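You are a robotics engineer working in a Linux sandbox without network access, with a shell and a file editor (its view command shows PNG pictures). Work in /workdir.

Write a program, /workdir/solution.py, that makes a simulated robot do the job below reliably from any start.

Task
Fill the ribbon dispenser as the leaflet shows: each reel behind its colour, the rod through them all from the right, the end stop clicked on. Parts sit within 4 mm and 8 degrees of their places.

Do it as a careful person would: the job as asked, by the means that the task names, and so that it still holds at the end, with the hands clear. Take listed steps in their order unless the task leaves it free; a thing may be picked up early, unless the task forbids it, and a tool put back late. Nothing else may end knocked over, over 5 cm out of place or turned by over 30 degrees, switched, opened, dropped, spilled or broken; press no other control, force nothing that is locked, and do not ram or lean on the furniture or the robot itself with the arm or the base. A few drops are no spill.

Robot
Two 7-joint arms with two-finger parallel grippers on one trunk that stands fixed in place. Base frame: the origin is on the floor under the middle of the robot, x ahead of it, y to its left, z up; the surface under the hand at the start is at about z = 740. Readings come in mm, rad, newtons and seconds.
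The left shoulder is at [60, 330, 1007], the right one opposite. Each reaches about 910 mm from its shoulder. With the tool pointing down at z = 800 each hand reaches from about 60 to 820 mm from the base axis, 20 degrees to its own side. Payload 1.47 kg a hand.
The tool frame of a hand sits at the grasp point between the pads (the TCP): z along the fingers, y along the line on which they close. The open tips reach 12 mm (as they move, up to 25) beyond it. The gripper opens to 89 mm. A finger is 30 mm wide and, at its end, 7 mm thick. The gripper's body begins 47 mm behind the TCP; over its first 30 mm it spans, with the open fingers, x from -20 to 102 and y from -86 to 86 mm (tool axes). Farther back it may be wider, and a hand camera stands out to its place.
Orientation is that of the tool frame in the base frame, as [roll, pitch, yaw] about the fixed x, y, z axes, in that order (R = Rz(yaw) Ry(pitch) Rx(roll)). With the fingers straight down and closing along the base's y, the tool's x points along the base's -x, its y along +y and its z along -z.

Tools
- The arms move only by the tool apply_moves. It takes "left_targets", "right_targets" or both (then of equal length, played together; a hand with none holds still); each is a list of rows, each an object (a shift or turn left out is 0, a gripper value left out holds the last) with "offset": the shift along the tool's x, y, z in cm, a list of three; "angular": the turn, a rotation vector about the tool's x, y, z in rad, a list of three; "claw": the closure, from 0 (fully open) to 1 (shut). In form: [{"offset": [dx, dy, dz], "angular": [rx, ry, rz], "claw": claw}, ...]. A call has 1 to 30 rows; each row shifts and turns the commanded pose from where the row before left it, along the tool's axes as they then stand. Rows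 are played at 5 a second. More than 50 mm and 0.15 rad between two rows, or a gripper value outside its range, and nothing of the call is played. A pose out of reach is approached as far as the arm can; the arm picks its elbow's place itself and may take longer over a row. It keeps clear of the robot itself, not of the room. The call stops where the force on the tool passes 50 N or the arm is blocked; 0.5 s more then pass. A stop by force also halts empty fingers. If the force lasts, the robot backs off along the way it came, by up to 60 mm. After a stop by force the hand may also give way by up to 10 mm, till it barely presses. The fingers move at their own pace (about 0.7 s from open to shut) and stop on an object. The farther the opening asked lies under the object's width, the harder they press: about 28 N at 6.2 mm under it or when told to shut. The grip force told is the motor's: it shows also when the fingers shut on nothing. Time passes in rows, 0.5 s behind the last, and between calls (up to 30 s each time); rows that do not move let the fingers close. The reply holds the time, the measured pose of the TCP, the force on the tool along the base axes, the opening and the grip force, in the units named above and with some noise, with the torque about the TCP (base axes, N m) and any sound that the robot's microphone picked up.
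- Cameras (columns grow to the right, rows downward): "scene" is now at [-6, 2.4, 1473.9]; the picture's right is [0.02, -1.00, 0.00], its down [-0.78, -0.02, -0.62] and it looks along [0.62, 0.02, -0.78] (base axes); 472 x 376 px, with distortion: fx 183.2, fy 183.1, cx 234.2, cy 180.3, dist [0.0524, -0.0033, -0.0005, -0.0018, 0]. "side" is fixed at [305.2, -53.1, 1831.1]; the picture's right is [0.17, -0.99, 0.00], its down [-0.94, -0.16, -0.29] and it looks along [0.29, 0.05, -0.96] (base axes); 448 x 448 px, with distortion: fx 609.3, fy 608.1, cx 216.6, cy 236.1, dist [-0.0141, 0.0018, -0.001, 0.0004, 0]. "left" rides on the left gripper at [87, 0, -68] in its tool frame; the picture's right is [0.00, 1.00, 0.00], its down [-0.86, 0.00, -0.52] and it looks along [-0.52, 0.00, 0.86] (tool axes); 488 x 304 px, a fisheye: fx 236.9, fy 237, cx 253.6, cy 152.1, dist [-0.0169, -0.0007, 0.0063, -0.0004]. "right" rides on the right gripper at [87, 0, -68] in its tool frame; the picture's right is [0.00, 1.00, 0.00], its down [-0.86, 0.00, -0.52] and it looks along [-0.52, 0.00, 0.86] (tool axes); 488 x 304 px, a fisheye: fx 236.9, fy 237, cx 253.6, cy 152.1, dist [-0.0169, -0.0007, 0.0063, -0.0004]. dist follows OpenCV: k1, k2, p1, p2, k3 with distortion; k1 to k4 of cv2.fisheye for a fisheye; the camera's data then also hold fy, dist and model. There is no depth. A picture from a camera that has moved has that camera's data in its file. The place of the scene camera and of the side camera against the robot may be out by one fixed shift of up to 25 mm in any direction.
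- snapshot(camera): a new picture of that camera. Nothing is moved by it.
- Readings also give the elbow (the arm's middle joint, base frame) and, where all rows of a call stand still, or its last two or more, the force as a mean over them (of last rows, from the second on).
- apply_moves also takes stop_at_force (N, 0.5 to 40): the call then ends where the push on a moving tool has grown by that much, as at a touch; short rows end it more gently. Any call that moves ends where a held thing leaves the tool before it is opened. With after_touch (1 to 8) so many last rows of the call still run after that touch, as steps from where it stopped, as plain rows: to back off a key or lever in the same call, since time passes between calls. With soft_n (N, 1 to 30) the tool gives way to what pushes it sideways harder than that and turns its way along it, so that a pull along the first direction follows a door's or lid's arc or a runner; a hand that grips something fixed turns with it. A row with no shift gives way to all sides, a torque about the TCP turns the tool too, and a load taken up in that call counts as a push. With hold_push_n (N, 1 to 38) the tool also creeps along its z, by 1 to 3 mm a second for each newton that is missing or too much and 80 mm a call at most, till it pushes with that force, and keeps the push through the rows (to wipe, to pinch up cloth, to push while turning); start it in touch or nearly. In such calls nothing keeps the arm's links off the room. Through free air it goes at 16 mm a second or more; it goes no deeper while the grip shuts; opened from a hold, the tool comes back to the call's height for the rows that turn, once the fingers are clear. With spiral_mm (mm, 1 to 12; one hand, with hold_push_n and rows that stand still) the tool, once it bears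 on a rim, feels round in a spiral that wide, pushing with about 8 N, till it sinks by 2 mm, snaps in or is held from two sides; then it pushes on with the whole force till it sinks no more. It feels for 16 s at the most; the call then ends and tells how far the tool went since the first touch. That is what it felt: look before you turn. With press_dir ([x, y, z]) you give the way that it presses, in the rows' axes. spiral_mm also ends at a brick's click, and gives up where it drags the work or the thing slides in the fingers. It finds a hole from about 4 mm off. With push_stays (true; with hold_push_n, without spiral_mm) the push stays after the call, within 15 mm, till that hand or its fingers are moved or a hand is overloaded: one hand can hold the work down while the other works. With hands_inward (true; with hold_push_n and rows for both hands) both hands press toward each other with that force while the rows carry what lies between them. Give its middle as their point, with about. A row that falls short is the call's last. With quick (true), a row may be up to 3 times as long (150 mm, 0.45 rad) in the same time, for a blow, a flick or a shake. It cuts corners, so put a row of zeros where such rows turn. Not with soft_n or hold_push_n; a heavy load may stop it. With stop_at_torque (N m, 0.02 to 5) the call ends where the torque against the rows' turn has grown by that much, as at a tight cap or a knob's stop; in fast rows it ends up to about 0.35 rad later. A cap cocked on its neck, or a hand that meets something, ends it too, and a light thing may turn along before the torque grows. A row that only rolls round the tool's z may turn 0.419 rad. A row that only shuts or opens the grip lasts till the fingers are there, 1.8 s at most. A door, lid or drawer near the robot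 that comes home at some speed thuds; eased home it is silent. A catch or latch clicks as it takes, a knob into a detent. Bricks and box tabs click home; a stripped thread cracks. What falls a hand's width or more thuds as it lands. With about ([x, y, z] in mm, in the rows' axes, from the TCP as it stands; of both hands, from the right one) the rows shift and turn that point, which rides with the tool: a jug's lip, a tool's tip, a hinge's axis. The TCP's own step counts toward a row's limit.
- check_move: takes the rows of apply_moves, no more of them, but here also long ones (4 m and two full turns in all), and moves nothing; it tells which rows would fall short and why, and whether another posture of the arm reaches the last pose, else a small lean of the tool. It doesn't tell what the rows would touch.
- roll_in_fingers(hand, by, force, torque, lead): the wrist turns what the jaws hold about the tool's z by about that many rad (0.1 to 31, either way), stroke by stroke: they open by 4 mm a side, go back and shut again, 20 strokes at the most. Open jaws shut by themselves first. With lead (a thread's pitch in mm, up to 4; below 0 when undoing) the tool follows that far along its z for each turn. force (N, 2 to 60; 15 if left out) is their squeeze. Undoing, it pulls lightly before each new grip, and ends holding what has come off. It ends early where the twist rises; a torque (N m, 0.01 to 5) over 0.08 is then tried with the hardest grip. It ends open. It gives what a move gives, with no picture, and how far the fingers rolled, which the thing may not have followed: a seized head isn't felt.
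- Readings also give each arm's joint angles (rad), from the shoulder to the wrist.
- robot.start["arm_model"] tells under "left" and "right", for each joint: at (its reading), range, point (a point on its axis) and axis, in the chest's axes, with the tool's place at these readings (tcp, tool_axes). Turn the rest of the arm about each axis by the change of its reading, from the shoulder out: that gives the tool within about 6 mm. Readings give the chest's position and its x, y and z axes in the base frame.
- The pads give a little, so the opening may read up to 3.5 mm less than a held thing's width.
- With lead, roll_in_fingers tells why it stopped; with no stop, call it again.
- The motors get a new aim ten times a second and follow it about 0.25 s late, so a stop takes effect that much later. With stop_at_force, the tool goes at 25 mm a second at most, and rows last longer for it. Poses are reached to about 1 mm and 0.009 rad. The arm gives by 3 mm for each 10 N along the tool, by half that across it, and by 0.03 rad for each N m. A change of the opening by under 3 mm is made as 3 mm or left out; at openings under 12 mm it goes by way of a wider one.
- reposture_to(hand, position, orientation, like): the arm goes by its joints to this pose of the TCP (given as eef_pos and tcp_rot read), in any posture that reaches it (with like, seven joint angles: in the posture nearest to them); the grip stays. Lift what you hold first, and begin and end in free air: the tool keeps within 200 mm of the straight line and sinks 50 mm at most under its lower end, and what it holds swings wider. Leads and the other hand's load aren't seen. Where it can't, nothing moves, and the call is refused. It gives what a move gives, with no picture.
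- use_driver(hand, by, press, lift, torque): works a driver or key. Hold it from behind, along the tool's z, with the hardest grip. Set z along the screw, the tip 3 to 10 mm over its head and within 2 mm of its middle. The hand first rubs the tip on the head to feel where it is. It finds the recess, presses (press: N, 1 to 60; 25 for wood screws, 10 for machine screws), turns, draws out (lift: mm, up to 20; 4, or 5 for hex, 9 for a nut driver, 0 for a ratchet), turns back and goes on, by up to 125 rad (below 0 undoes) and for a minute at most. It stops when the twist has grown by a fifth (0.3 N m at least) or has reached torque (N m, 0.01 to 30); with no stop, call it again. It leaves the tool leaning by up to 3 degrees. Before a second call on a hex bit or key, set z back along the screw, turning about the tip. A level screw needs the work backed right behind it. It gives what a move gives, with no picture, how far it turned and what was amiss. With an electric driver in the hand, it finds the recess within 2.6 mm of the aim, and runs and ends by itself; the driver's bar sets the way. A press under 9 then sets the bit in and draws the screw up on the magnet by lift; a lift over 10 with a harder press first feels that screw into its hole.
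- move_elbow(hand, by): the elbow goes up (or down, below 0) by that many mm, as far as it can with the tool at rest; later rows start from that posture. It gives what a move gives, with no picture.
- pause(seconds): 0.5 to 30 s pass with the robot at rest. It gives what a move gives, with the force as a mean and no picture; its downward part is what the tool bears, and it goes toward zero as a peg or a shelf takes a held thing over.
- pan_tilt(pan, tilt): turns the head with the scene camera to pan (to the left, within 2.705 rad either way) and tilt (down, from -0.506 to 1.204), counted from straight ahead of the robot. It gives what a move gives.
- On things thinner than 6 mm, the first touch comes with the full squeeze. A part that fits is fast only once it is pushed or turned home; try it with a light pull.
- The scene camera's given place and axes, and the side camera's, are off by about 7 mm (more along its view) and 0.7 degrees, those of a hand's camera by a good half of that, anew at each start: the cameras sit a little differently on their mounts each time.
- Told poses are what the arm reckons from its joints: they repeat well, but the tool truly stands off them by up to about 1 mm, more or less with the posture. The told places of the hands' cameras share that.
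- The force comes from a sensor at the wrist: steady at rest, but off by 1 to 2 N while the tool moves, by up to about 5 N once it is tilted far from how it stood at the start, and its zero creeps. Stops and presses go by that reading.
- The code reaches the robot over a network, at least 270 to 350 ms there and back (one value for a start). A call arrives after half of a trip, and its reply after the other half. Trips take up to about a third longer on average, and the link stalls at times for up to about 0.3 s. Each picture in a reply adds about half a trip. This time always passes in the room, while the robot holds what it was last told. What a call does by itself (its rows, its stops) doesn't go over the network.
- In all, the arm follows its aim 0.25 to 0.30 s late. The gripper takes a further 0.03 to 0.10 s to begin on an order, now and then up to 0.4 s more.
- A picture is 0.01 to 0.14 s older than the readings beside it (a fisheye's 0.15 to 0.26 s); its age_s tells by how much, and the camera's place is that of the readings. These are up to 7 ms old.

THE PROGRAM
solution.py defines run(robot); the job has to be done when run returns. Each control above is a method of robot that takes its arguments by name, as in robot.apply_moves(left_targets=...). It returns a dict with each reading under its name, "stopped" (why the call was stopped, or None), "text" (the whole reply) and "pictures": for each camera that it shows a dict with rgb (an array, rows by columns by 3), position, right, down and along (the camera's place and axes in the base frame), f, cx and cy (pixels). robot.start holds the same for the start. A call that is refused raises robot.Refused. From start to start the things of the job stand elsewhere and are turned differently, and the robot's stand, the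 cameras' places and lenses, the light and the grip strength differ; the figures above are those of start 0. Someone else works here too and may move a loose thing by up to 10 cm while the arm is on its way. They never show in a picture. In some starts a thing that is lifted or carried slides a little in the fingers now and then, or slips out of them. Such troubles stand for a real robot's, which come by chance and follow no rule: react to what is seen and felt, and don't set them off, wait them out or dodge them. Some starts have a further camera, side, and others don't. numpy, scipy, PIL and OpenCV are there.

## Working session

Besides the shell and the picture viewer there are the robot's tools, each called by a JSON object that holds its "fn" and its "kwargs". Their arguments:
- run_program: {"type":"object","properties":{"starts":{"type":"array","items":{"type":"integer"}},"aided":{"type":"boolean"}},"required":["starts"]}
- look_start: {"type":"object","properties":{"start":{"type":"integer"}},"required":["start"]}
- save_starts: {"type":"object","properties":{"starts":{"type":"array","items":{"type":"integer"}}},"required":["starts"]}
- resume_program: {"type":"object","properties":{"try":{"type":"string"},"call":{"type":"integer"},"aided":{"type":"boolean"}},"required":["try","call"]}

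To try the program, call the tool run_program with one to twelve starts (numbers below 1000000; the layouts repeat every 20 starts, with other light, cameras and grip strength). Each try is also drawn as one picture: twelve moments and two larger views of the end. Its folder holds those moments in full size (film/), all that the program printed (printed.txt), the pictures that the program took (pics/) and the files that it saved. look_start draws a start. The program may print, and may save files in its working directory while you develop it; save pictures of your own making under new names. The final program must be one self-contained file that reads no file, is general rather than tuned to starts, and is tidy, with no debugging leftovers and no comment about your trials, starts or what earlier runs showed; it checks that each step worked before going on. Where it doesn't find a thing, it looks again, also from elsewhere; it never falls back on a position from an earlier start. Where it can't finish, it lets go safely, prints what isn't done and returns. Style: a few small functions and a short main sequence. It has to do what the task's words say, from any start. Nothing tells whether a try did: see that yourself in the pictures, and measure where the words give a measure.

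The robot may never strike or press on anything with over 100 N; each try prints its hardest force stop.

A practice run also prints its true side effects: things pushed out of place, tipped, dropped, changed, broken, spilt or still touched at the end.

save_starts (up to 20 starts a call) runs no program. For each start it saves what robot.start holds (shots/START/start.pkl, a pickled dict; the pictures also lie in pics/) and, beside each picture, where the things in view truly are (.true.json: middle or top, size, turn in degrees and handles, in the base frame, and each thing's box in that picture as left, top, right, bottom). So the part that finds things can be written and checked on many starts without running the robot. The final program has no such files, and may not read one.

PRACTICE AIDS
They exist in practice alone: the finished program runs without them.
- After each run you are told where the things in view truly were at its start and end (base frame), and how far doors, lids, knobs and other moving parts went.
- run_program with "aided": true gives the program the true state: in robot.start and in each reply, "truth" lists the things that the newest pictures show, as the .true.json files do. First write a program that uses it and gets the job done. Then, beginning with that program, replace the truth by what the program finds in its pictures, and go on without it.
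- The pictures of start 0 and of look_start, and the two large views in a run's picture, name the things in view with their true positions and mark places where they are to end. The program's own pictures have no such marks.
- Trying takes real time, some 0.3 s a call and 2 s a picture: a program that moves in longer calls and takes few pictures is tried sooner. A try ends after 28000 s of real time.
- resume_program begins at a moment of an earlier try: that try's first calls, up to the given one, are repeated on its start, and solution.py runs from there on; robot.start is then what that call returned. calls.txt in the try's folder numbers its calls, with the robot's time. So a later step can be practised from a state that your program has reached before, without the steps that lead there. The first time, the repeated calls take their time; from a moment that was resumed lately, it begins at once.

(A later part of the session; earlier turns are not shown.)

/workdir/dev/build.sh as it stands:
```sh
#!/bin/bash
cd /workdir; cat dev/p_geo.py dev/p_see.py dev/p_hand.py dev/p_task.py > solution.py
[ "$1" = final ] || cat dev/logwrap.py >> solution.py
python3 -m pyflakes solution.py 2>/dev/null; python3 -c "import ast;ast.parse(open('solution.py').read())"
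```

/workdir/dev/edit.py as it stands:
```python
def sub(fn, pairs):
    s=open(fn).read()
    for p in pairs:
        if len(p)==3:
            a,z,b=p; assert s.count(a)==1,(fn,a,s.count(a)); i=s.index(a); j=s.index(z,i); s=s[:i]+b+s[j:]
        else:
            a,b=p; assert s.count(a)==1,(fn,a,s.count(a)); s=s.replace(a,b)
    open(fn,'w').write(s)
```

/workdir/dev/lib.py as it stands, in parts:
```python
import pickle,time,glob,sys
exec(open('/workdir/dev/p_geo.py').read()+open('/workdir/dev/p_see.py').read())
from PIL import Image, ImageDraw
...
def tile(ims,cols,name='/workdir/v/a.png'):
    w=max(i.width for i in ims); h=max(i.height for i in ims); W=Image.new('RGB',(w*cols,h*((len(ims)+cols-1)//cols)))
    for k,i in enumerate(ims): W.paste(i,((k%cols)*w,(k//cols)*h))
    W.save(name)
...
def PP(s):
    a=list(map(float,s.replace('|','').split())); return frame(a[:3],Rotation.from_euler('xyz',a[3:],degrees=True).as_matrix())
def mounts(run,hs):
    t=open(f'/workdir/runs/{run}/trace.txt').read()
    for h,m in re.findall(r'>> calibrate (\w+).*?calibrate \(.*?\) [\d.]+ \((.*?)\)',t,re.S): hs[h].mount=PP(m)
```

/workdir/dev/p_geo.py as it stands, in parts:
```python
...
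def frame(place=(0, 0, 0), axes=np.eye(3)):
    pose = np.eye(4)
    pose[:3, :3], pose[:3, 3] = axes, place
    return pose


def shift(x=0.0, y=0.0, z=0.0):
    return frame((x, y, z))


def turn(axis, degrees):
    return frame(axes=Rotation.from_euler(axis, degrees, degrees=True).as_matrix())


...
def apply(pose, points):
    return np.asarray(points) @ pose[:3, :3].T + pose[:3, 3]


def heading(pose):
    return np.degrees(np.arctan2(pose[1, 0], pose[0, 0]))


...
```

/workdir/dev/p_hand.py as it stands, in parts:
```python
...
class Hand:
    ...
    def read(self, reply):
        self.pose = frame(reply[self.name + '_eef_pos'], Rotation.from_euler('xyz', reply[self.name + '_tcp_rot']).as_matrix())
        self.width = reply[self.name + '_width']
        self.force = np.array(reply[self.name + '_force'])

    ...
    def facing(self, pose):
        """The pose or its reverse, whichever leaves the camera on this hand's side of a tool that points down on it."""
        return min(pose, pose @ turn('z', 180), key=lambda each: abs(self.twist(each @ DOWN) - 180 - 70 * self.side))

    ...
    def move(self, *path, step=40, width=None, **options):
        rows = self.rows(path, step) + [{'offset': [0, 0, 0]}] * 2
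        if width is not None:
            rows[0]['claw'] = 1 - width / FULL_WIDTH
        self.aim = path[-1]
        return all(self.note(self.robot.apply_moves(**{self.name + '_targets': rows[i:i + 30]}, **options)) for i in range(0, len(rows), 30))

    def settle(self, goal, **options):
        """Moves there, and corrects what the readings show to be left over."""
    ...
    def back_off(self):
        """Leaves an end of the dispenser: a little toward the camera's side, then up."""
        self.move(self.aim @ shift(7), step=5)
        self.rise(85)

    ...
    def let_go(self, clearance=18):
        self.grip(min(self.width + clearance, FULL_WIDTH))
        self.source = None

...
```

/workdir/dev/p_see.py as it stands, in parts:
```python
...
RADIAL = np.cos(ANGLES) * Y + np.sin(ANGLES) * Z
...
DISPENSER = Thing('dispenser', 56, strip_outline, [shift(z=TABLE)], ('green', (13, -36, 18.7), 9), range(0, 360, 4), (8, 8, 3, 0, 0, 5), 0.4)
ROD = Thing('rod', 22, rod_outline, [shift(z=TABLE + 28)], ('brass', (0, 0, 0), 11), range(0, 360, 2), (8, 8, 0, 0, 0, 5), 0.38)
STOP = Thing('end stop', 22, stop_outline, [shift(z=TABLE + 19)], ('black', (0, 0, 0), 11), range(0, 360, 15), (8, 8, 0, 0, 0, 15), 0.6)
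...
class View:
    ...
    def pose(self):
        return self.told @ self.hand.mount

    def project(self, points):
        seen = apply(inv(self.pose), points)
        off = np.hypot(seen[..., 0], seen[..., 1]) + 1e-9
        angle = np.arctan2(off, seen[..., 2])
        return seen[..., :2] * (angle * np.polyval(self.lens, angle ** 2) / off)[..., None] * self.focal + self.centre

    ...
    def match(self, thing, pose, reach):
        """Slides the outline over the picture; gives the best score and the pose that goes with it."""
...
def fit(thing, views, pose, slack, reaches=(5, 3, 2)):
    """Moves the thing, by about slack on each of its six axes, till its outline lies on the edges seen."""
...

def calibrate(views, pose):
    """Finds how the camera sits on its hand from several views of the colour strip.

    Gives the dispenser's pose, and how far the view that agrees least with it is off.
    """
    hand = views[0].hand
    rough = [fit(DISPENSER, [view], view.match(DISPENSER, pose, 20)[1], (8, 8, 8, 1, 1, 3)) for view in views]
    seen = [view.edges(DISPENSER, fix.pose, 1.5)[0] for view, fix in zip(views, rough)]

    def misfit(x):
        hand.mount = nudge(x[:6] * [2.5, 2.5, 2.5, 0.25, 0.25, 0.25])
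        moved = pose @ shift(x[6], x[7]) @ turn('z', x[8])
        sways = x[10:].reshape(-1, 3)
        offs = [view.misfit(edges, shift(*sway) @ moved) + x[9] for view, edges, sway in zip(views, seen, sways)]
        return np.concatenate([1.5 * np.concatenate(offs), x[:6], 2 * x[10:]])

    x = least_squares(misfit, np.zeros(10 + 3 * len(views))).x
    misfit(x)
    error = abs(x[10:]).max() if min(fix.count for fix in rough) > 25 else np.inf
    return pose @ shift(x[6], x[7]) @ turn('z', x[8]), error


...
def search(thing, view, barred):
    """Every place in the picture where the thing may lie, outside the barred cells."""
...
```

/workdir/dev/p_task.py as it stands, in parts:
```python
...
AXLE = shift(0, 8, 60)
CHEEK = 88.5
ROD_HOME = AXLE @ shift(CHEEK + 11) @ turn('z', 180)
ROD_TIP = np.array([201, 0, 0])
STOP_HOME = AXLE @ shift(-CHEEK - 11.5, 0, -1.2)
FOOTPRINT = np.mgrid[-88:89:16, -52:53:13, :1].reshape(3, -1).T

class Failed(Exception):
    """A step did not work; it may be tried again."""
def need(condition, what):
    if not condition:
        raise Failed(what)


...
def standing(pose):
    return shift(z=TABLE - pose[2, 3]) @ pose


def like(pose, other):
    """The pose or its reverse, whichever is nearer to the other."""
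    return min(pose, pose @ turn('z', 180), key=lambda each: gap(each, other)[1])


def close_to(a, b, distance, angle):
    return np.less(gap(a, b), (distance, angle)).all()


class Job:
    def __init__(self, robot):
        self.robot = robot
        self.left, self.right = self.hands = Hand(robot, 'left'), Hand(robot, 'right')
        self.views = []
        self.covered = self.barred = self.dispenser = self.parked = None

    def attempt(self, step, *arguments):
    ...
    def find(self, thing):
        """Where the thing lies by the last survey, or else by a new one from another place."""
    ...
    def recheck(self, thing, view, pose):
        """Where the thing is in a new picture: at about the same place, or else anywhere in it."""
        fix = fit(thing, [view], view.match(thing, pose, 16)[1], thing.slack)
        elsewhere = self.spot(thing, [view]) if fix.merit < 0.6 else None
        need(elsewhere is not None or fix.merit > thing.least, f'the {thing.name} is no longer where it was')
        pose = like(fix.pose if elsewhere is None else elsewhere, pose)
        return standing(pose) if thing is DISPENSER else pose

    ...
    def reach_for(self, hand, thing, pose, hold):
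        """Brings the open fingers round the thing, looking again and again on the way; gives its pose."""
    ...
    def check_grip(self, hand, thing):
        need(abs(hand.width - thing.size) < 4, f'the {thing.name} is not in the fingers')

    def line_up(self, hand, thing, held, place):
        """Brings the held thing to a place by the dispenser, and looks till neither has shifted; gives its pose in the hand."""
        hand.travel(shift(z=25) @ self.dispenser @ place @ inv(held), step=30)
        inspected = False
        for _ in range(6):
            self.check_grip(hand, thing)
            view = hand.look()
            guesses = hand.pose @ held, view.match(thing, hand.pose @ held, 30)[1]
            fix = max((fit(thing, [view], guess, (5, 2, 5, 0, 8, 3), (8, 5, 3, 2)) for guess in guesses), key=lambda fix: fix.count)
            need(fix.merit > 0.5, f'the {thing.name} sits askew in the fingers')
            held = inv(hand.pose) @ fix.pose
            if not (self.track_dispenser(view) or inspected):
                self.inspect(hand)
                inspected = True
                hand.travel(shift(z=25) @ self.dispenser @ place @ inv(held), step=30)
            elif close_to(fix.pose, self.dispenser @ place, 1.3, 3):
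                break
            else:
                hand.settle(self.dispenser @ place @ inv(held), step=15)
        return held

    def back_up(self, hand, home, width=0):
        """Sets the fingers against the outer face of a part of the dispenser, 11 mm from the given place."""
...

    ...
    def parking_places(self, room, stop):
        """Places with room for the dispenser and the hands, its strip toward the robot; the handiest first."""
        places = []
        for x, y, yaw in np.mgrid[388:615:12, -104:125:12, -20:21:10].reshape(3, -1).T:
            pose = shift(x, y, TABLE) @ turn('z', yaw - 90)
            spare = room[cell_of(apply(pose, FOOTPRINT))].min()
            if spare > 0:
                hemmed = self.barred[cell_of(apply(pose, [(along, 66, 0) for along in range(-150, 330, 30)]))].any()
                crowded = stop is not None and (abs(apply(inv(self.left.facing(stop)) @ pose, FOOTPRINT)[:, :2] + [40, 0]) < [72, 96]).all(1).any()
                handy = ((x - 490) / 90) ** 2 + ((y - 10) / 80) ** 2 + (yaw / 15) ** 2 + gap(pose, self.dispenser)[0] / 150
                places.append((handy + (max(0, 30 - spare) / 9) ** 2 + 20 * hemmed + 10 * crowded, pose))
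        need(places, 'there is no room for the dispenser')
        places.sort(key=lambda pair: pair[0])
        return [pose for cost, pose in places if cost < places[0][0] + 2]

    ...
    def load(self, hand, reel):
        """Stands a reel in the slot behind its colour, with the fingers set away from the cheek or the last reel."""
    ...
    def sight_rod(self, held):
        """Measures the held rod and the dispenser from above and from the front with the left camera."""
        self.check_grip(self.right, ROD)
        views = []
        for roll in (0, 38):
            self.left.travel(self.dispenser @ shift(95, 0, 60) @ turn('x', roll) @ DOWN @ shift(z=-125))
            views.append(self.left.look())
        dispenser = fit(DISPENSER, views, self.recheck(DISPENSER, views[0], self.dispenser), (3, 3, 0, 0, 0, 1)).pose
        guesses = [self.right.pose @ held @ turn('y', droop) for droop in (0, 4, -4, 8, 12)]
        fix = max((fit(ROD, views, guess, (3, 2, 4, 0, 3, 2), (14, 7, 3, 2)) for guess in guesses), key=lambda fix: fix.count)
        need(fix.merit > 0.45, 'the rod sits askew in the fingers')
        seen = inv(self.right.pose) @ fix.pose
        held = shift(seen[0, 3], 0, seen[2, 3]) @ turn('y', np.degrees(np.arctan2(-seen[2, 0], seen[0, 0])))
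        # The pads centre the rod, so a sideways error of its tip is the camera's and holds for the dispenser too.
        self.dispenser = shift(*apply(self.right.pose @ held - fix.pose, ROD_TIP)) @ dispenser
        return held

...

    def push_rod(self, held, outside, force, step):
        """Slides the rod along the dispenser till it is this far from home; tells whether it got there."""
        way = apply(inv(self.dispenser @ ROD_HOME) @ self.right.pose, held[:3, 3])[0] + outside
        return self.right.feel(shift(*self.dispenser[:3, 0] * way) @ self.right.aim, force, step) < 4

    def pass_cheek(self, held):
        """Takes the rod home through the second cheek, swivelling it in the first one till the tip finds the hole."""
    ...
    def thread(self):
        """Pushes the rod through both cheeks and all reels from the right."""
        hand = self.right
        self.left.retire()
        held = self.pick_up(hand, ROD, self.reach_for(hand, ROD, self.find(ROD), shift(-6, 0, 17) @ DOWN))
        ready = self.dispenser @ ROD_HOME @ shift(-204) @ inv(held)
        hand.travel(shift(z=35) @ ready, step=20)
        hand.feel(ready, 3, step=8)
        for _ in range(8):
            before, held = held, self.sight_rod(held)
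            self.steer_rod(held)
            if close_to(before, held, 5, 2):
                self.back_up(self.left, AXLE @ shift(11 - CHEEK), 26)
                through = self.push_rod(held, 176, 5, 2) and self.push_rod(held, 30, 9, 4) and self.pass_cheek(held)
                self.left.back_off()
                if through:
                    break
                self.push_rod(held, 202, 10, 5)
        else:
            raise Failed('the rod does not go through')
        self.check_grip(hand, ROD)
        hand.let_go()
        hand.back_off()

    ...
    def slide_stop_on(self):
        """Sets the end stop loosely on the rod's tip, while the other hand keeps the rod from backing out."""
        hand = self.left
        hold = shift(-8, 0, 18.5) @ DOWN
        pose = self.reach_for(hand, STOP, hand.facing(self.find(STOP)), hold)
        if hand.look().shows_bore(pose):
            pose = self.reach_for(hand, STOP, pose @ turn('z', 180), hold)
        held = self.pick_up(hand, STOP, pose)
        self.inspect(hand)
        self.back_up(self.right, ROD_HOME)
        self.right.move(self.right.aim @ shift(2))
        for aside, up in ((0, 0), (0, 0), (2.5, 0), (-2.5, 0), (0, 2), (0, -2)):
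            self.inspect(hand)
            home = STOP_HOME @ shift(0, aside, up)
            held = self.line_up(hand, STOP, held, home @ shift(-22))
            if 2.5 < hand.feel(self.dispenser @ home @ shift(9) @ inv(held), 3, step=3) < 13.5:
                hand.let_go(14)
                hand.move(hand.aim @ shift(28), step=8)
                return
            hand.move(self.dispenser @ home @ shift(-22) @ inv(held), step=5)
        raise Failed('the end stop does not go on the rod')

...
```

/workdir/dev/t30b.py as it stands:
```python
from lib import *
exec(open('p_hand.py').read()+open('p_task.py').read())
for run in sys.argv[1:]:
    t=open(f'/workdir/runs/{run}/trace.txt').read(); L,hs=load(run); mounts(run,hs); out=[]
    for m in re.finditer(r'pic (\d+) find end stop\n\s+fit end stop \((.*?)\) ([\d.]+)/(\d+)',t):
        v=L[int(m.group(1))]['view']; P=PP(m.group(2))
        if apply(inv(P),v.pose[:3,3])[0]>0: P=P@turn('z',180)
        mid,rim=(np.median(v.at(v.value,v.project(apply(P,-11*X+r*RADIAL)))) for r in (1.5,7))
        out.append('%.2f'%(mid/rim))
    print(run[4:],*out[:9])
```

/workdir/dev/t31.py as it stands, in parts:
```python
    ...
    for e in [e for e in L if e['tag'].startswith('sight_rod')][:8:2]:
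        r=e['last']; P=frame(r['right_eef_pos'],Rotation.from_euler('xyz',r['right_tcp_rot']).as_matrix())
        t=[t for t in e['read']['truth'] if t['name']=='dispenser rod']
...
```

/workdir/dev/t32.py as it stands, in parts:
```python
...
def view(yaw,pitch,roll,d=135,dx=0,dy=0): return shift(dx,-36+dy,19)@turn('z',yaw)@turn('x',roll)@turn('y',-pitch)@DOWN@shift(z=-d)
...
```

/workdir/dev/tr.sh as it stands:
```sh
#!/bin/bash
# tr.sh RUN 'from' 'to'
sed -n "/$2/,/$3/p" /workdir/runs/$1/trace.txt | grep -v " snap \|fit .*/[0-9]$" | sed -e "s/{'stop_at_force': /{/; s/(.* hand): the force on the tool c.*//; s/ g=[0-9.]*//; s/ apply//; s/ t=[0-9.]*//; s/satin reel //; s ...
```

View /workdir/v/a.png

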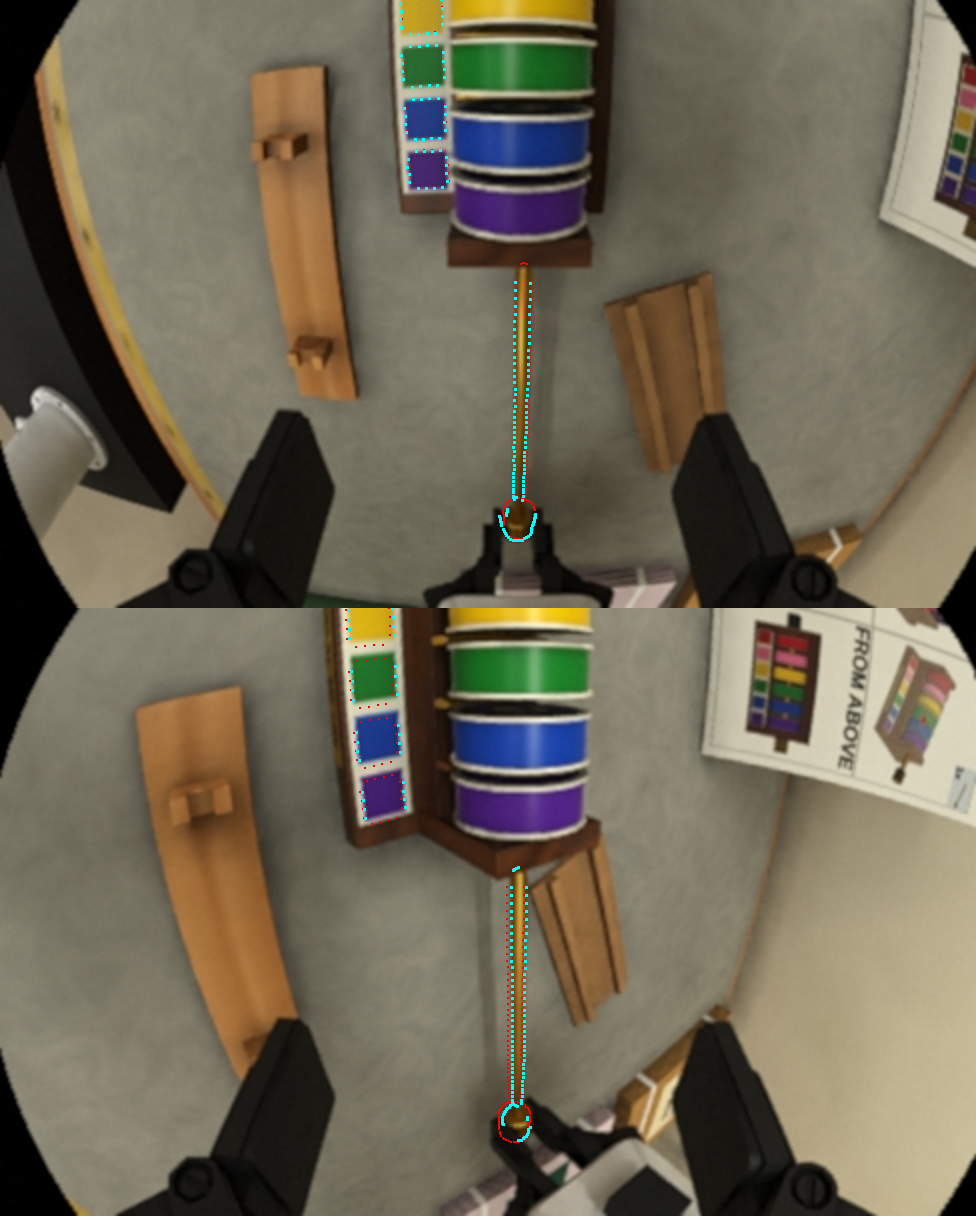

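```bash
cd /workdir; dev/tr.sh 015_start53 '>> pick_up left end stop' 'FAILED' | grep -v "^>>" | head -100; sed -n '62,68p;424,427p' runs/015_start53/trace.txt | cut -c1-250
```

```text
#234 l[1] p=[441.4, 72.1, 777.6] F=[0.2, -0.6, 0.5] w=22.1  
   ~ end stop [435, 79, 876] -140.0
#235 l[7] p=[441, 71.9, 895.1] F=[-0.3, -0.4, 0.2] w=22.1  
   ~ end stop [596, -36, 911] 15.0
#236 l[24] p=[592.9, -26.9, 929.5] F=[-0.2, -0.6, 0.1] w=22.1  
    fit dispenser (603.6 -54.9 740.1 | 0.00 0.00 -69.82) 0.99/92
    fit dispenser (603.6 -54.9 740.0 | 0.00 0.00 -69.81) 0.99/92
#238 r[10] p=[665.4, -198.5, 849.1] F=[0, 0.6, -0.2] w=0.0  
#239 r[6] p=[665.6, -199.1, 815.1] F=[0.1, 0.4, 0.1] w=0.0 {4} 
#240 r[23] p=[655.2, -171, 815.1] F=[0.6, -0.2, 0.1] w=0.0 {2.5} stopped in row 18 
#241 r[3] p=[656.1, -172.9, 815.2] F=[0, 0, 0] w=0.0  
#242 l[3] p=[593.3, -26.6, 929.4] F=[-0.1, -0.2, 0] w=22.1  
    fit dispenser (603.6 -55.1 739.9 | 0.00 0.00 -69.92) 0.99/92
    fit dispenser (603.6 -55.0 740.0 | 0.00 0.00 -69.92) 0.99/92
   ~ end stop [569, 61, 823] 16.0
#244 l[8] p=[565.7, 70.2, 841.9] F=[0.1, -0.4, 0.2] w=22.1  
    fit end stop (569.3 63.3 823.0 | -0.18 6.19 -70.27) 0.76/42
    fit end stop (569.3 63.3 823.1 | -0.17 6.15 -70.16) 0.75/41
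    fit dispenser (604.0 -56.1 740.0 | 0.00 0.00 -69.81) 0.57/17
   ~ end stop [568, 62, 799] 85.0
#246 l[4] p=[564.2, 72.2, 816.5] F=[-0.5, -0.1, 0.1] w=22.1  
#247 l[3] p=[565.6, 70.3, 816.6] F=[0.1, -0.4, 0.4] w=22.1  
#248 l[3] p=[564.5, 71.2, 816.6] F=[0.1, -0.2, 0.5] w=22.1  
    fit end stop (568.8 62.3 798.3 | -0.05 -2.28 -68.49) 0.77/40
    fit end stop (568.8 62.3 798.3 | -0.06 -3.09 -68.39) 0.78/39
    fit dispenser (603.7 -55.9 740.0 | 0.00 0.00 -69.96) 0.53/16
   ~ end stop [572, 50, 799] 79.0
#250 l[13] p=[568.7, 59.8, 816.8] F=[-0.5, 0.2, 0.6] w=22.1 {3} stopped in row 7 
   ~ end stop [569, 61, 800] 71.0
#251 l[5] p=[565.4, 70.7, 818.3] F=[-0.1, -0.1, 0.1] w=22.1  
   ~ end stop [596, -36, 912] 16.0
#252 l[9] p=[592.7, -27.1, 930.4] F=[-0.3, -0.3, -0.1] w=22.1  
    fit dispenser (603.9 -54.8 740.1 | 0.00 0.00 -69.84) 0.98/91
    fit dispenser (603.9 -54.9 740.0 | 0.00 0.00 -69.84) 0.98/91
   ~ end stop [568, 61, 825] 71.0
#254 l[8] p=[565.2, 71.1, 842.8] F=[-0.2, -0.3, 0.7] w=22.1  
    fit end stop (568.8 63.3 824.6 | 0.07 1.47 -68.33) 0.67/36
    fit end stop (568.8 63.3 824.6 | 0.07 1.50 -68.38) 0.67/36
    fit dispenser (603.9 -55.9 740.0 | 0.00 0.00 -69.81) 0.50/15
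   ~ end stop [569, 61, 800] 58.0
#256 l[4] p=[565.9, 70.9, 817.1] F=[-0.3, -0.2, 0.4] w=21.6  
    fit end stop (569.2 62.9 799.7 | -0.02 2.16 -71.18) 0.83/45
    fit end stop (569.2 63.0 799.8 | -0.02 2.13 -71.34) 0.77/41
    fit dispenser (604.0 -55.5 740.0 | 0.00 0.00 -69.59) 0.34/12
   ~ dispenser rod [614, -62, 799] 20.0
   ~ end stop [573, 49, 800] 65.0
#258 l[13] p=[569.7, 59, 816.6] F=[-0.3, 1.2, 1.1] w=21.6 {3} stopped in row 7 
   ~ end stop [569, 60, 799] 69.0
#259 l[5] p=[565.2, 70.5, 816.2] F=[0, -0.4, 0.1] w=21.6  
   ~ end stop [597, -36, 912] 18.0
#260 l[9] p=[593.6, -27.5, 930.1] F=[-0.4, -0.1, 0.4] w=21.6  
    fit dispenser (603.7 -55.2 740.1 | 0.00 0.00 -69.91) 0.99/92
    fit dispenser (603.7 -55.3 740.0 | 0.00 0.00 -69.91) 0.99/92
   ~ end stop [571, 61, 824] 69.0
#262 l[8] p=[567.9, 71.6, 840.4] F=[-0.1, -0.2, -0.2] w=21.6  
    fit end stop (571.6 63.0 823.8 | -0.18 -0.17 -71.82) 0.68/36
    fit end stop (571.6 63.1 823.7 | -0.18 -0.85 -71.46) 0.72/38
    fit dispenser (603.7 -55.9 740.0 | 0.00 0.00 -69.98) 0.67/20
   ~ end stop [571, 60, 799] 69.0
#264 l[4] p=[567.7, 70.6, 815.8] F=[-0.2, 0, 0.3] w=21.6  
    fit end stop (572.0 62.7 798.5 | 0.00 -1.03 -65.41) 0.72/34
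    fit end stop (571.0 62.4 798.9 | -0.06 3.32 -73.92) 0.48/24
    fit dispenser (603.7 -55.5 740.0 | 0.00 0.00 -69.89) 0.73/22
#266 l[4] p=[568.2, 70.3, 817] F=[0, -0.1, 0] w=21.6  
#267 l[3] p=[568, 71.4, 815.9] F=[-0.2, -0.4, 0.3] w=21.6  
    fit end stop (571.6 62.0 797.4 | 0.11 -3.86 -74.35) 0.71/39
    fit end stop (571.7 61.7 797.1 | 0.05 -3.05 -73.40) 0.68/38
    fit dispenser (603.9 -56.1 740.0 | 0.00 0.00 -69.86) 0.30/10
#269 l[5] p=[567.4, 71.2, 817.6] F=[0, -0.2, 0.6] w=21.6  
    fit end stop (570.4 64.2 799.6 | 0.10 7.19 -67.85) 0.72/38
    fit end stop (569.1 66.3 802.4 | 0.04 15.17 -69.48) 0.65/36
    fit dispenser (603.4 -55.6 740.0 | 0.00 0.00 -70.02) 0.57/17
#271 l[5] p=[568.2, 72.3, 815.6] F=[-0.3, -0.4, 0.3] w=21.6  
    fit end stop (572.3 63.1 798.2 | -0.04 -3.81 -69.33) 0.63/33
    fit end stop (572.5 62.7 797.7 | -0.07 -8.31 -69.04) 0.67/35
    fit dispenser (603.7 -55.9 740.0 | 0.00 0.00 -69.85) 0.53/16
#273 l[5] p=[568.2, 70.6, 817.2] F=[0, -0.4, 0.3] w=21.6  
#274 l[3] p=[568.4, 69.7, 818.7] F=[0, -0.3, 0.4] w=21.6  
    fit end stop (570.6 62.8 800.9 | -0.85 12.76 -76.73) 0.65/35
    fit end stop (571.6 61.6 798.8 | -0.07 -8.06 -70.02) 0.75/38
    fit dispenser (604.0 -55.7 740.0 | 0.00 0.00 -69.78) 0.33/10
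#276 l[5] p=[569.6, 68.4, 820.7] F=[-0.3, -0.2, 0.3] w=21.6  
#277 l[3] p=[569.6, 68.1, 818.8] F=[-0.2, -0.1, 0.3] w=21.6  
#278 l[3] p=[569.5, 68, 819.8] F=[-0.2, -0.2, 0.1] w=21.6  
   ~ end stop [576, 47, 801] -31.0
#279 l[13] p=[574.3, 54, 820.1] F=[-0.3, 0.3, 0.4] w=21.6 {3} stopped in row 8 
   ~ end stop [571, 62, 800] -30.0
#280 l[6] p=[569.5, 68.3, 819.6] F=[-0.2, -0.1, 0.4] w=21.6  
   ~ end stop [597, -36, 912] 19.0
#281 l[9] p=[593.7, -27.7, 929.6] F=[0, -0.2, 0.6] w=21.6  
    fit dispenser (603.6 -55.0 740.2 | 0.00 0.00 -69.89) 0.97/90
    fit dispenser (603.6 -55.0 740.0 | 0.00 0.00 -69.88) 0.97/90
   ~ end stop [566, 60, 825] -31.0
#283 l[8] p=[563.9, 66.7, 844.4] F=[-0.1, -0.3, 0.7] w=21.6  
    fit end stop (565.9 62.5 825.5 | -0.53 16.09 -72.67) 0.78/40
    fit end stop (565.9 62.6 825.7 | -0.49 16.90 -72.28) 0.78/39
    fit dispenser (603.1 -56.3 740.0 | 0.00 0.00 -70.24) 0.66/21
   ~ end stop [566, 60, 799] 70.0
#285 l[7] p=[562.8, 70.7, 816.2] F=[-0.1, 0, 0.6] w=21.6  
    fit end stop (566.5 62.2 799.5 | -0.14 -0.58 -69.14) 0.74/37
#35 snap left -> pic 10 inspect left
    fit dispenser (605.9 -52.2 736.7 | 0.00 0.00 -70.12) 0.95/91
    fit dispenser (605.8 -50.6 740.0 | 0.00 0.00 -70.13) 0.90/86
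#36 t=79.6 apply l[4] p=[560.3, -35.6, 863.7] F=[0.3, 0.2, -0.2] w=88.8 g=0.0  
#37 snap left -> pic 11 inspect left
#38 t=82.1 apply l[6] p=[596.6, -136.3, 889.3] F=[0.0, 0.2, -0.2] w=88.8 g=0.0  left hand out of reach, approached as far as the arm can: row 4 (row 4: the arm is stretched; short by 14.0 mm and 0.0 rad)
#39 snap left -> pic 12 inspect left
   ~ dispenser rod [683.0, -250.0, 801.0] 20.0
#200 t=377.1 apply r[7] p=[717.2, -344.8, 817.9] F=[-0.1, 0.0, -1.6] w=21.6 g=27.7 {'stop_at_force': 3} 
>> sight_rod
#201 t=380.7 apply l[15] p=[616.3, -85.6, 931.0] F=[0.1, -0.3, 0.2] w=88.8 g=0.0  left hand out of reach, approached as far as the arm can: row 12 (row 12: the arm is stretched; short by 23.0 mm and 0.017 rad)
```

```bash
cd /workdir; sed -n '/>> slide_stop_on/,/>> pick_up left end stop/p' runs/015_start53/trace.txt | cut -c1-120 | grep -v "survey\|apply r" | head -70; cd dev; sed -i 's/find end stop\\n/(?:find|reach_for left) end stop\\n/' t30b.py; python3 t30b.py 015_start53 014_start13 014_start33
```

```text
>> slide_stop_on
>> find end stop
    best_fix end stop (436.0 76.9 759.0 | 0.00 0.00 127.92)
>> reach_for left end stop
#225 t=441.0 apply l[25] p=[440.1, 69.8, 887.3] F=[-0.4, -0.4, 0.0] w=43.6 g=0.1  
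#226 snap left -> pic 70 reach_for left end stop
    fit end stop (436.5 78.4 759.0 | 0.00 0.00 129.86) 0.68/38
#227 t=443.3 apply l[4] p=[441.5, 72.0, 813.2] F=[0.2, -0.4, 0.3] w=43.6 g=0.1  
#228 snap left -> pic 71 reach_for left end stop
    fit end stop (435.9 78.1 759.0 | 0.00 0.00 128.88) 0.75/42
#229 t=445.4 apply l[3] p=[440.4, 70.8, 813.4] F=[-0.1, -0.2, 0.3] w=43.6 g=0.0  
#230 t=446.9 apply l[3] p=[441.5, 71.6, 813.4] F=[-0.1, -0.3, 0.5] w=43.6 g=0.0  
#231 t=449.7 apply l[7] p=[441.2, 72.5, 777.3] F=[-0.1, -0.3, 0.1] w=43.6 g=0.1 {'stop_at_force': 5} 
#232 snap left -> pic 72 reach_for left end stop
    fit end stop (436.4 77.4 759.0 | 0.00 0.00 128.72) 0.61/34
#233 snap left -> pic 73 reach_for left end stop
>> pick_up left end stop
>> slide_stop_on
>> find end stop
#322 t=614.9 apply l[12] p=[500.9, 340.7, 988.9] F=[0.1, -0.3, 0.5] w=88.8 g=0.1  
#323 t=616.4 apply l[3] p=[501.0, 340.6, 988.9] F=[0.1, -0.3, 0.2] w=88.8 g=0.0  
#325 t=619.3 apply l[7] p=[499.7, 180.9, 988.9] F=[-0.1, -0.2, 0.3] w=88.8 g=0.1  
#327 t=622.1 apply l[7] p=[499.3, 20.7, 990.8] F=[0.3, -0.3, 0.5] w=88.8 g=0.0  
#329 t=625.8 apply l[11] p=[500.7, 340.3, 988.8] F=[0.1, -0.1, 0.3] w=88.8 g=0.0  
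    best_fix dispenser (604.4 -54.9 740.5 | 0.00 0.00 -70.47)
    best_fix end stop (436.2 77.6 759.0 | 0.00 0.00 127.83)
>> reach_for left end stop
#337 t=644.0 apply l[24] p=[440.5, 72.1, 887.1] F=[0.0, -0.7, 0.3] w=43.9 g=0.0  
#338 snap left -> pic 107 reach_for left end stop
    fit end stop (436.5 78.7 759.0 | 0.00 0.00 127.79) 0.80/45
#339 t=646.3 apply l[4] p=[441.0, 73.1, 812.9] F=[0.2, -0.8, 0.7] w=43.9 g=0.1  
#340 t=647.8 apply l[3] p=[441.0, 71.8, 813.7] F=[-0.1, -0.7, 0.5] w=43.9 g=0.1  
#341 snap left -> pic 108 reach_for left end stop
    fit end stop (436.6 78.5 759.0 | 0.00 0.00 128.43) 0.66/37
#342 t=649.9 apply l[3] p=[441.1, 71.6, 814.0] F=[-0.1, -0.4, 0.3] w=43.9 g=0.0  
#343 t=652.6 apply l[7] p=[441.2, 71.4, 778.1] F=[0.2, -0.4, 0.5] w=43.9 g=0.0 {'stop_at_force': 5} 
#344 snap left -> pic 109 reach_for left end stop
    fit end stop (436.4 78.2 759.0 | 0.00 0.00 128.59) 0.62/35
#345 snap left -> pic 110 reach_for left end stop
>> reach_for left end stop
#346 t=660.7 apply l[30] p=[431.1, 83.6, 887.9] F=[0.2, -0.5, 0.6] w=43.9 g=0.1  
#347 t=661.8 apply l[1] p=[431.2, 83.5, 887.9] F=[0.0, -0.5, 0.6] w=43.9 g=0.0  
#348 snap left -> pic 111 reach_for left end stop
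    fit end stop (435.5 79.9 759.0 | 0.00 0.00 -52.06) 0.93/52
#349 t=664.1 apply l[4] p=[430.3, 85.4, 814.2] F=[0.0, -0.3, 0.2] w=43.9 g=0.1  
#350 t=665.6 apply l[3] p=[430.3, 86.4, 813.1] F=[-0.1, -0.4, 0.3] w=43.9 g=0.1  
#351 snap left -> pic 112 reach_for left end stop
    fit end stop (435.9 79.7 759.0 | 0.00 0.00 -51.20) 0.96/54
#352 t=667.7 apply l[3] p=[431.5, 86.5, 812.9] F=[0.1, -0.2, 0.5] w=43.9 g=0.1  
#353 t=670.5 apply l[7] p=[430.9, 86.2, 776.9] F=[0.1, -0.5, 0.7] w=43.9 g=0.1 {'stop_at_force': 5} 
#354 snap left -> pic 113 reach_for left end stop
    fit end stop (436.0 80.0 759.0 | 0.00 0.00 -51.36) 0.88/49
>> pick_up left end stop
start53 0.45 0.77 0.83 0.30 0.32 0.48 0.75 0.94 0.95
start13 0.34 0.18 0.06 0.74 0.93 1.03
start33 0.48 0.39 0.48 0.64 0.93 1.08
```

```bash
cd /workdir/dev; cat > t38.py <<'EOF'
from lib import *
exec(open('p_hand.py').read()+open('p_task.py').read())
ims=[]
for run,ids in (('015_start53',(72,109,113)),('014_start33',None),('014_start13',None),('013_start17',None)):
    t=open(f'/workdir/runs/{run}/trace.txt').read(); L,hs=load(run); mounts(run,hs)
    ms=list(re.finditer(r'pic (\d+) (?:find|reach_for left) end stop\n\s+fit end stop \((.*?)\) ([\d.]+)/(\d+)',t))
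    for m in ms[2::3]:
        e=L[int(m.group(1))]; v=e['view']; P=PP(m.group(2))
        if apply(inv(P),v.pose[:3,3])[0]>0: P=P@turn('z',180)
        u=v.project(P[:3,3]).astype(int); c=e['pic']['rgb'][u[1]-40:u[1]+40,u[0]-40:u[0]+40]
        im=Image.fromarray(np.clip(c*4.,0,255).astype(np.uint8)).resize((320,320),Image.BICUBIC); d=ImageDraw.Draw(im)
        for r in (1.5,7):
            for q in (v.project(apply(P,-11*X+r*RADIAL))[::3]-u+40.5)*4: d.point(tuple(q),fill=(255,0,0))
        ims.append(im)
tile(ims,4)
EOF
python3 t38.py
```

```text
(no output)
```

View /workdir/v/a.png

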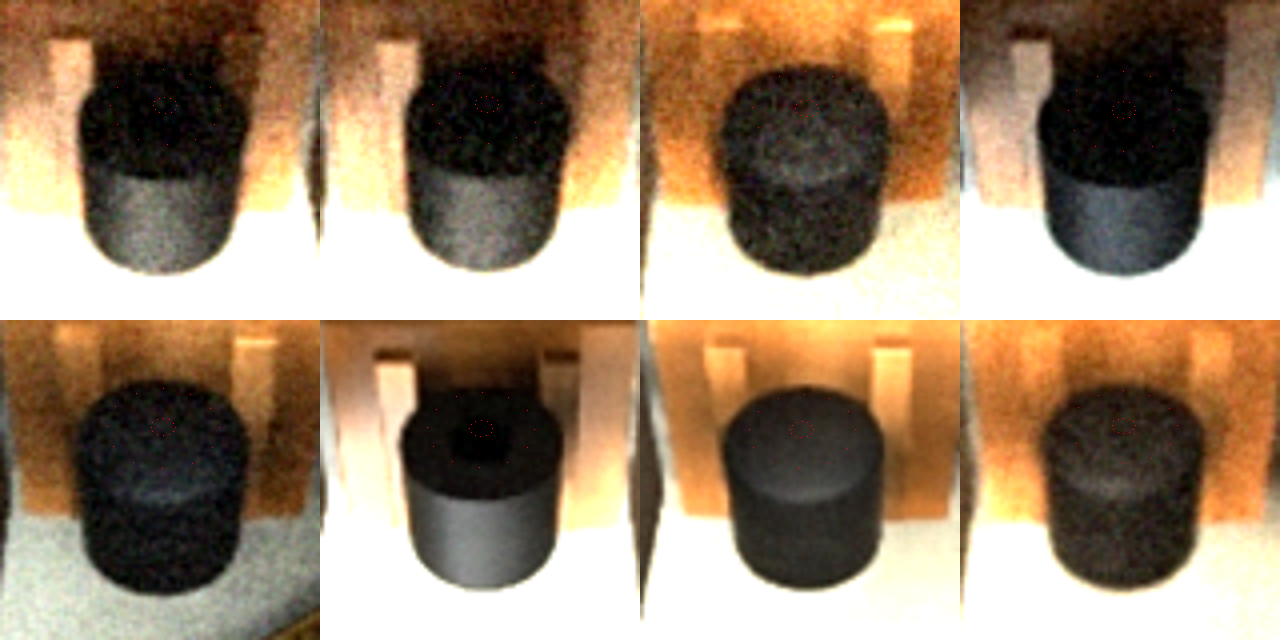

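```bash
cd /workdir; python3 - <<'EOF'
import pickle,glob,re,numpy as np
s=pickle.load(open(sorted(glob.glob('shots/*/start.pkl'))[0],'rb'))
print([j['range'] for j in s['arm_model']['left']['joints']] if 'joints' in s['arm_model']['left'] else s['arm_model']['left'].keys())
for d in sorted(glob.glob('runs/01[45]_*')):
    t=open(d+'/trace.txt').read()
    m=re.findall(r'>> line_up left end stop(.*?)>> back_up left',t,re.S)
    if not m: continue
    f=re.findall(r'fit end stop \(\S+ \S+ (\S+) \| \S+ (\S+) (\S+)\) (\S+)/',m[0])[::2]
    st=re.findall(r"apply l\[\d+\] p=.*?\{'stop_at_force': 3\}",m[0])
    print(d[5:],len(st),' '.join('%s/%s/%s'%(x[0],x[1],x[3]) for x in f[:6]))
EOF
dev/tr.sh 015_start12 '>> line_up left end stop' '>> squeeze' | grep -v "^>>\|fit disp" | grep -B3 -A1 "{3}" | head -50
```

```text
dict_keys(['at', 'range', 'point', 'axis', 'slides', 'tcp', 'tool_axes'])
014_start12 1 824.8/-9.40/0.84 798.1/3.21/0.89 797.9/0.97/0.96
014_start13 1 823.0/-2.41/0.81 797.6/0.08/0.93 798.4/0.44/0.96
014_start33 1 823.9/-1.16/0.79 799.5/10.41/0.84 796.8/-12.79/0.72 798.7/-2.08/0.76
014_start40 1 823.2/2.52/0.87 797.7/-4.53/0.94 799.6/0.13/0.93
014_start41 1 821.5/-0.56/0.98 798.9/-1.55/0.98
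014_start42 1 824.0/-0.68/0.94 798.1/-0.43/0.98
014_start43 1 822.7/2.66/0.92 798.2/-0.46/0.98
014_start46 1 822.7/-1.52/0.83 797.7/3.00/0.73 799.6/1.43/0.88 798.4/-4.13/0.72 798.7/1.41/0.90 824.1/-1.70/0.82
014_start47 1 823.2/0.94/0.94 798.2/-1.99/0.94
014_start48 1 823.8/-0.18/0.91 798.0/-1.00/0.95
014_start49 1 824.5/-2.55/0.82 798.1/-1.95/0.91
014_start50 1 824.0/-2.78/0.93 798.4/-0.53/0.94 822.5/-0.48/0.86 799.0/-0.32/0.91
015_start12 5 825.5/-1.26/0.82 799.1/-3.86/0.91 798.4/0.34/0.88 822.6/0.41/0.88 799.9/1.45/0.93 799.3/-8.74/0.87
015_start48 2 823.2/-1.02/1.00 798.3/0.15/1.00 822.5/-1.22/1.00 799.1/-0.58/0.96
015_start52 1 823.1/-1.79/0.98 798.8/-0.71/1.00
015_start53 8 823.0/6.19/0.76 798.3/-2.28/0.77 824.6/1.47/0.67 799.7/2.16/0.83 823.8/-0.17/0.68 798.5/-1.03/0.72
015_start54 1 824.0/-3.18/0.92 798.3/-2.41/0.93
015_start55 1 824.6/-0.79/0.98 798.8/1.33/0.91
015_start56 1 823.6/-1.41/0.89 798.7/-2.14/0.88
015_start57 1 823.5/-4.60/0.84 797.1/1.74/0.98 798.1/0.92/0.87
015_start59 1 823.8/-3.07/0.89 798.5/0.02/0.96 823.4/0.16/0.92 798.5/0.32/0.98
015_start64 1 823.7/0.93/0.87 797.1/-2.39/0.96 798.1/1.60/0.98
015_start65 1 822.6/0.70/0.91 797.8/1.39/0.78
    fit end stop (505.1 142.7 798.4 | 0.09 0.34 -90.07) 0.88/49
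    fit end stop (505.1 142.9 798.6 | 0.09 0.51 -90.02) 0.88/49
   ~ end stop [502, 133, 798] -81.0
#290 l[13] p=[503.9, 137.8, 818.1] F=[-0.6, -0.7, -0.5] w=21.7 {3} stopped in row 6 
   ~ end stop [502, 145, 798] -80.0
--
    fit end stop (504.9 142.7 798.4 | -0.26 -3.83 -90.66) 0.83/45
#310 l[3] p=[503.9, 148.3, 816.8] F=[-0.5, -0.5, -0.7] w=21.7  
   ~ end stop [502, 133, 797] -33.0
#311 l[13] p=[503.6, 137.6, 816.3] F=[-0.7, 0.1, -0.4] w=21.7 {3} stopped in row 6 
   ~ end stop [502, 144, 797] -31.0
--
    fit end stop (507.3 143.1 798.3 | -0.05 0.23 -91.07) 0.93/51
    fit end stop (507.3 143.3 798.5 | -0.05 0.34 -91.09) 0.93/51
   ~ end stop [504, 130, 799] -14.0
#319 l[13] p=[506, 134.5, 817.1] F=[-0.5, -0.8, -0.3] w=21.7 {3} stopped in row 7 
   ~ end stop [504, 145, 798] -11.0
--
    fit end stop (501.9 143.0 798.9 | -0.04 -2.44 -90.22) 1.00/54
   ~ dispenser rod [503, 14, 799] 0.0
   ~ end stop [499, 132, 798] -11.0
#330 l[13] p=[501, 135.8, 817] F=[-1, -0.5, -0.3] w=21.7 {3} stopped in row 7 
   ~ end stop [499, 145, 798] -19.0
--
    fit end stop (505.5 142.2 800.9 | -0.01 -0.58 -91.08) 0.84/47
    fit end stop (505.5 142.6 801.3 | -0.01 -0.75 -91.13) 0.86/48
   ~ end stop [502, 123, 799] -8.0
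#346 l[13] p=[503.8, 126.9, 817.7] F=[-0.7, 0.2, -0.3] w=21.7 {3} stopped in row 10 
#347 l[1] p=[503.8, 126.8, 817.8] F=[-0.9, -0.3, -0.2] w=35.5  
```

```bash
cd /workdir/dev; python3 - <<'EOF'
from edit import sub
sub('p_see.py',[("def calibrate(views, pose):",'''def anchor(view, pose):
    """Corrects the camera's place in this view so that it shows the dispenser at the given pose."""
    fix = fit(DISPENSER, [view], view.match(DISPENSER, pose, 10)[1], (5, 5, 3, 0, 0, 1))
    view.told = pose @ inv(fix.pose) @ view.told
    return fix.merit > 0.6


def calibrate(views, pose):''')])
EOF
cat > t39.py <<'EOF'
from lib import *
exec(open('p_hand.py').read()+open('p_task.py').read())
for run in sys.argv[1:]:
    L,hs=load(run); mounts(run,hs); out=[]
    I=[i for i,e in enumerate(L) if e['tag'].startswith('sight_rod')][::2][:4]
    t=open(f'/workdir/runs/{run}/trace.txt').read()
    for i in I:
        m=re.search(r'pic %d sight_rod.*?fit dispenser \((.*?)\).*?fit rod \((.*?)\)'%(i+1),t,re.S); D=standing(PP(m.group(1))); R0=PP(m.group(2))
        r=L[i]['last']; P=frame(r['right_eef_pos'],Rotation.from_euler('xyz',r['right_tcp_rot']).as_matrix())
        vs=[L[i]['view'],L[i+1]['view']]; T={x['name']:x for x in L[i]['read']['truth']+L[i+1]['read']['truth']}; zt=T['dispenser rod']['centre'][2]
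        f0=fit(ROD,vs,R0,(3,2,4,0,3,2),(7,3,2)); ok=[anchor(v,D) for v in vs]; f=fit(ROD,vs,R0,(3,2,4,0,3,2),(7,3,2))
        out.append('dz %4.1f>%4.1f yaw %5.2f>%5.2f y %4.1f%s'%(apply(f0.pose,95*X)[2]-zt,apply(f.pose,95*X)[2]-zt,*[np.degrees((inv(P)@g.pose)[1,0]) for g in (f0,f)],(inv(P)@f.pose)[1,3],'' if all(ok) else '!'))
    print(run.replace('_start',':').ljust(6),' | '.join(out))
EOF
python3 t39.py $(cd ../runs; ls -d 015_* 014_start{12,33,48,42})
```

```text
014:12 dz  2.7> 1.6 yaw  0.19> 0.08 y -0.2 | dz  1.7> 0.7 yaw  0.02>-0.07 y -0.3 | dz  2.9> 1.0 yaw -0.02>-0.10 y -0.6 | dz  2.2> 1.4 yaw -0.14>-0.16 y -0.3
014:33 dz  2.3> 2.1 yaw  0.83> 0.88 y -1.6 | dz  1.7> 1.5 yaw  1.36> 1.38 y -3.5 | dz  1.4> 1.7 yaw  0.84> 0.87 y -2.3
014:42 dz  1.6> 1.3 yaw  0.10> 0.06 y -0.2 | dz  1.1> 1.1 yaw  0.28> 0.29 y -0.4
014:48 dz  2.0> 1.6 yaw  0.01> 0.02 y  2.0 | dz  1.7> 1.6 yaw -0.08>-0.00 y  1.7 | dz  1.6> 1.6 yaw  0.01> 0.06 y  1.6
015:12 dz  2.6> 1.7 yaw -0.12>-0.13 y -0.2 | dz  2.6> 1.4 yaw -0.23>-0.25 y  0.0
015:48 dz  1.4> 1.2 yaw  0.32> 0.35 y  2.0 | dz  1.9> 1.4 yaw  0.18> 0.20 y  2.0
015:52 dz  1.1> 0.8 yaw  0.00>-0.07 y -0.2
015:53 dz  0.4> 0.9 yaw  0.39> 0.48 y -1.7
015:54 dz  2.0> 1.2 yaw  0.35> 0.32 y -0.7 | dz  1.1> 1.1 yaw  0.27> 0.29 y -0.4
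015:55 dz  1.1> 1.6 yaw  0.06> 0.14 y  0.9
015:56 dz  0.3> 0.7 yaw -0.05>-0.02 y  1.7 | dz  0.9> 1.2 yaw -0.08>-0.09 y  1.6
015:57 dz  1.3> 1.6 yaw  0.46> 0.60 y  0.1
015:58 dz  3.8> 0.7 yaw  0.17> 0.10 y  1.3 | dz  3.7> 0.8 yaw  0.03>-0.05 y  1.3 | dz  3.0> 0.3 yaw -0.07>-0.15 y  1.4 | dz  3.7> 1.3 yaw  0.03>-0.06 y  1.4
015:59 dz  1.5> 1.4 yaw  0.12> 0.10 y  1.6 | dz  0.9> 1.1 yaw -0.04>-0.08 y  1.8
015:64 dz  0.9> 0.5 yaw  0.31> 0.26 y -0.2
015:65 dz  0.1> 0.7 yaw  0.27> 0.29 y -0.4
```

```bash
cd /workdir/dev; python3 - <<'EOF'
from edit import sub
sub('p_task.py',[
("        dispenser = fit(DISPENSER, views, self.recheck(","        guesses = [self.right.pose",
"""        self.dispenser = self.recheck(DISPENSER, views[0], self.dispenser)
        need(all([anchor(view, self.dispenser) for view in views]), 'the strip is hidden')
"""),
("        # The pads centre the rod","    def push_rod(",
'''        # The pads centre the rod, so where it seems to lie aside, the camera errs, and as much about the dispenser.
        rod = self.right.pose @ held
        error = shift(*apply(rod, ROD_TIP)) @ turn('z', heading(rod) - heading(fix.pose)) @ shift(*-apply(fix.pose, ROD_TIP))
        self.dispenser = error @ self.dispenser
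        return held

    def steer_rod(self, held, aside, up):
        """Holds the rod on its line, or this far off it, with the tip just outside the first cheek."""
        hand, rod = self.right, self.dispenser @ ROD_HOME @ shift(-198, aside, up)
        hand.settle(rod @ inv(held), step=10)
        for _ in range(3):
            miss = (apply(inv(rod) @ hand.pose @ held, ROD_TIP) - ROD_TIP) * [0, 1, 1]
            if norm(miss) > 0.8:
                hand.move(shift(*rod[:3, :3] @ -miss) @ hand.aim)

'''),
("        for _ in range(8):\n            before, held","        self.check_grip(hand, ROD)\n        hand.let_go()",
'''        for aside, up in TRIALS:
            for _ in range(3):
                before, held = held, self.sight_rod(held)
                self.steer_rod(held, aside, up)
                if close_to(before, held, 5, 2):
                    break
            self.back_up(self.left, AXLE @ shift(11 - CHEEK), 26)
            through = self.push_rod(held, 176, 5, 2) and self.push_rod(held, 30, 9, 4) and self.pass_cheek(held)
            self.left.back_off()
            if through:
                break
            self.push_rod(held, 202, 10, 5)
        need(through, 'the rod does not go through')
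'''),
("FOOTPRINT =","TRIALS = [(0, 1), (0, 1), (0, 3), (2, 1), (-2, 1), (0, -1)]  # aims, aside and up, for setting one part on another\nFOOTPRINT ="),
("STOP_HOME = AXLE @ shift(-CHEEK - 11.5, 0, -1.2)","STOP_HOME = AXLE @ shift(-CHEEK - 11.5, 0, -1)"),
("for aside, up in ((0, 0), (0, 0), (2.5, 0), (-2.5, 0), (0, 2), (0, -2)):","for aside, up in TRIALS:"),
("pose = self.reach_for(hand, STOP, hand.facing(self.find(STOP)), hold)","pose = self.reach_for(hand, STOP, like(self.find(STOP), self.stop_lie), hold)"),
("        raise Failed('the end stop does not go on the rod')","        self.stop_lie = pose @ turn('z', 180)\n        raise Failed('the end stop does not go on the rod')"),
("        self.views = []\n        self.covered =","        self.views = []\n        self.stop_lie = turn('z', -90)\n        self.covered ="),
("apply(inv(self.left.facing(stop)) @ pose, FOOTPRINT)","apply(inv(like(stop, self.stop_lie)) @ pose, FOOTPRINT)"),
("(5, 2, 5, 0, 8, 3), (8, 5, 3, 2))","(5, 2, 5, 0, 2, 2), (8, 5, 3, 2))"),
])
EOF
python3 - <<'EOF'
import pickle,glob
s=pickle.load(open(sorted(glob.glob('/workdir/shots/*/start.pkl'))[0],'rb'))
print(s['arm_model']['left']['range'])
EOF
grep -n "pic 113\|pic 109" ../runs/015_start53/trace.txt; python3 - <<'EOF'
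import pickle
L=pickle.load(open('/workdir/runs/015_start53/log.pkl','rb'))
for i in (109,113): print({k:v for k,v in L[i]['last'].items() if 'joint' in k and 'left' in k})
EOF
```

```text
[[-3.05433, 3.05433], [-2.02458, 2.05949], [-3.05433, 3.05433], [-0.05236, 3.15905], [-3.05433, 3.05433], [-1.65806, 3.10669], [-3.05433, 3.05433]]
740:#344 snap left -> pic 109 reach_for left end stop
754:#354 snap left -> pic 113 reach_for left end stop
{'left_joint angles': [0.476, 0.298, 0.119, 2.278, -0.068, 0.569, -0.255], "left joints allow a turn about the tool's z of": [3.491, -4.014]}
{'left_joint angles': [0.545, 0.257, 0.037, 2.342, -0.021, 0.546, 2.843], "left joints allow a turn about the tool's z of": [6.283, -0.349]}
```

```bash
cd /workdir/dev; ./build.sh
```

```text
(no output)
```

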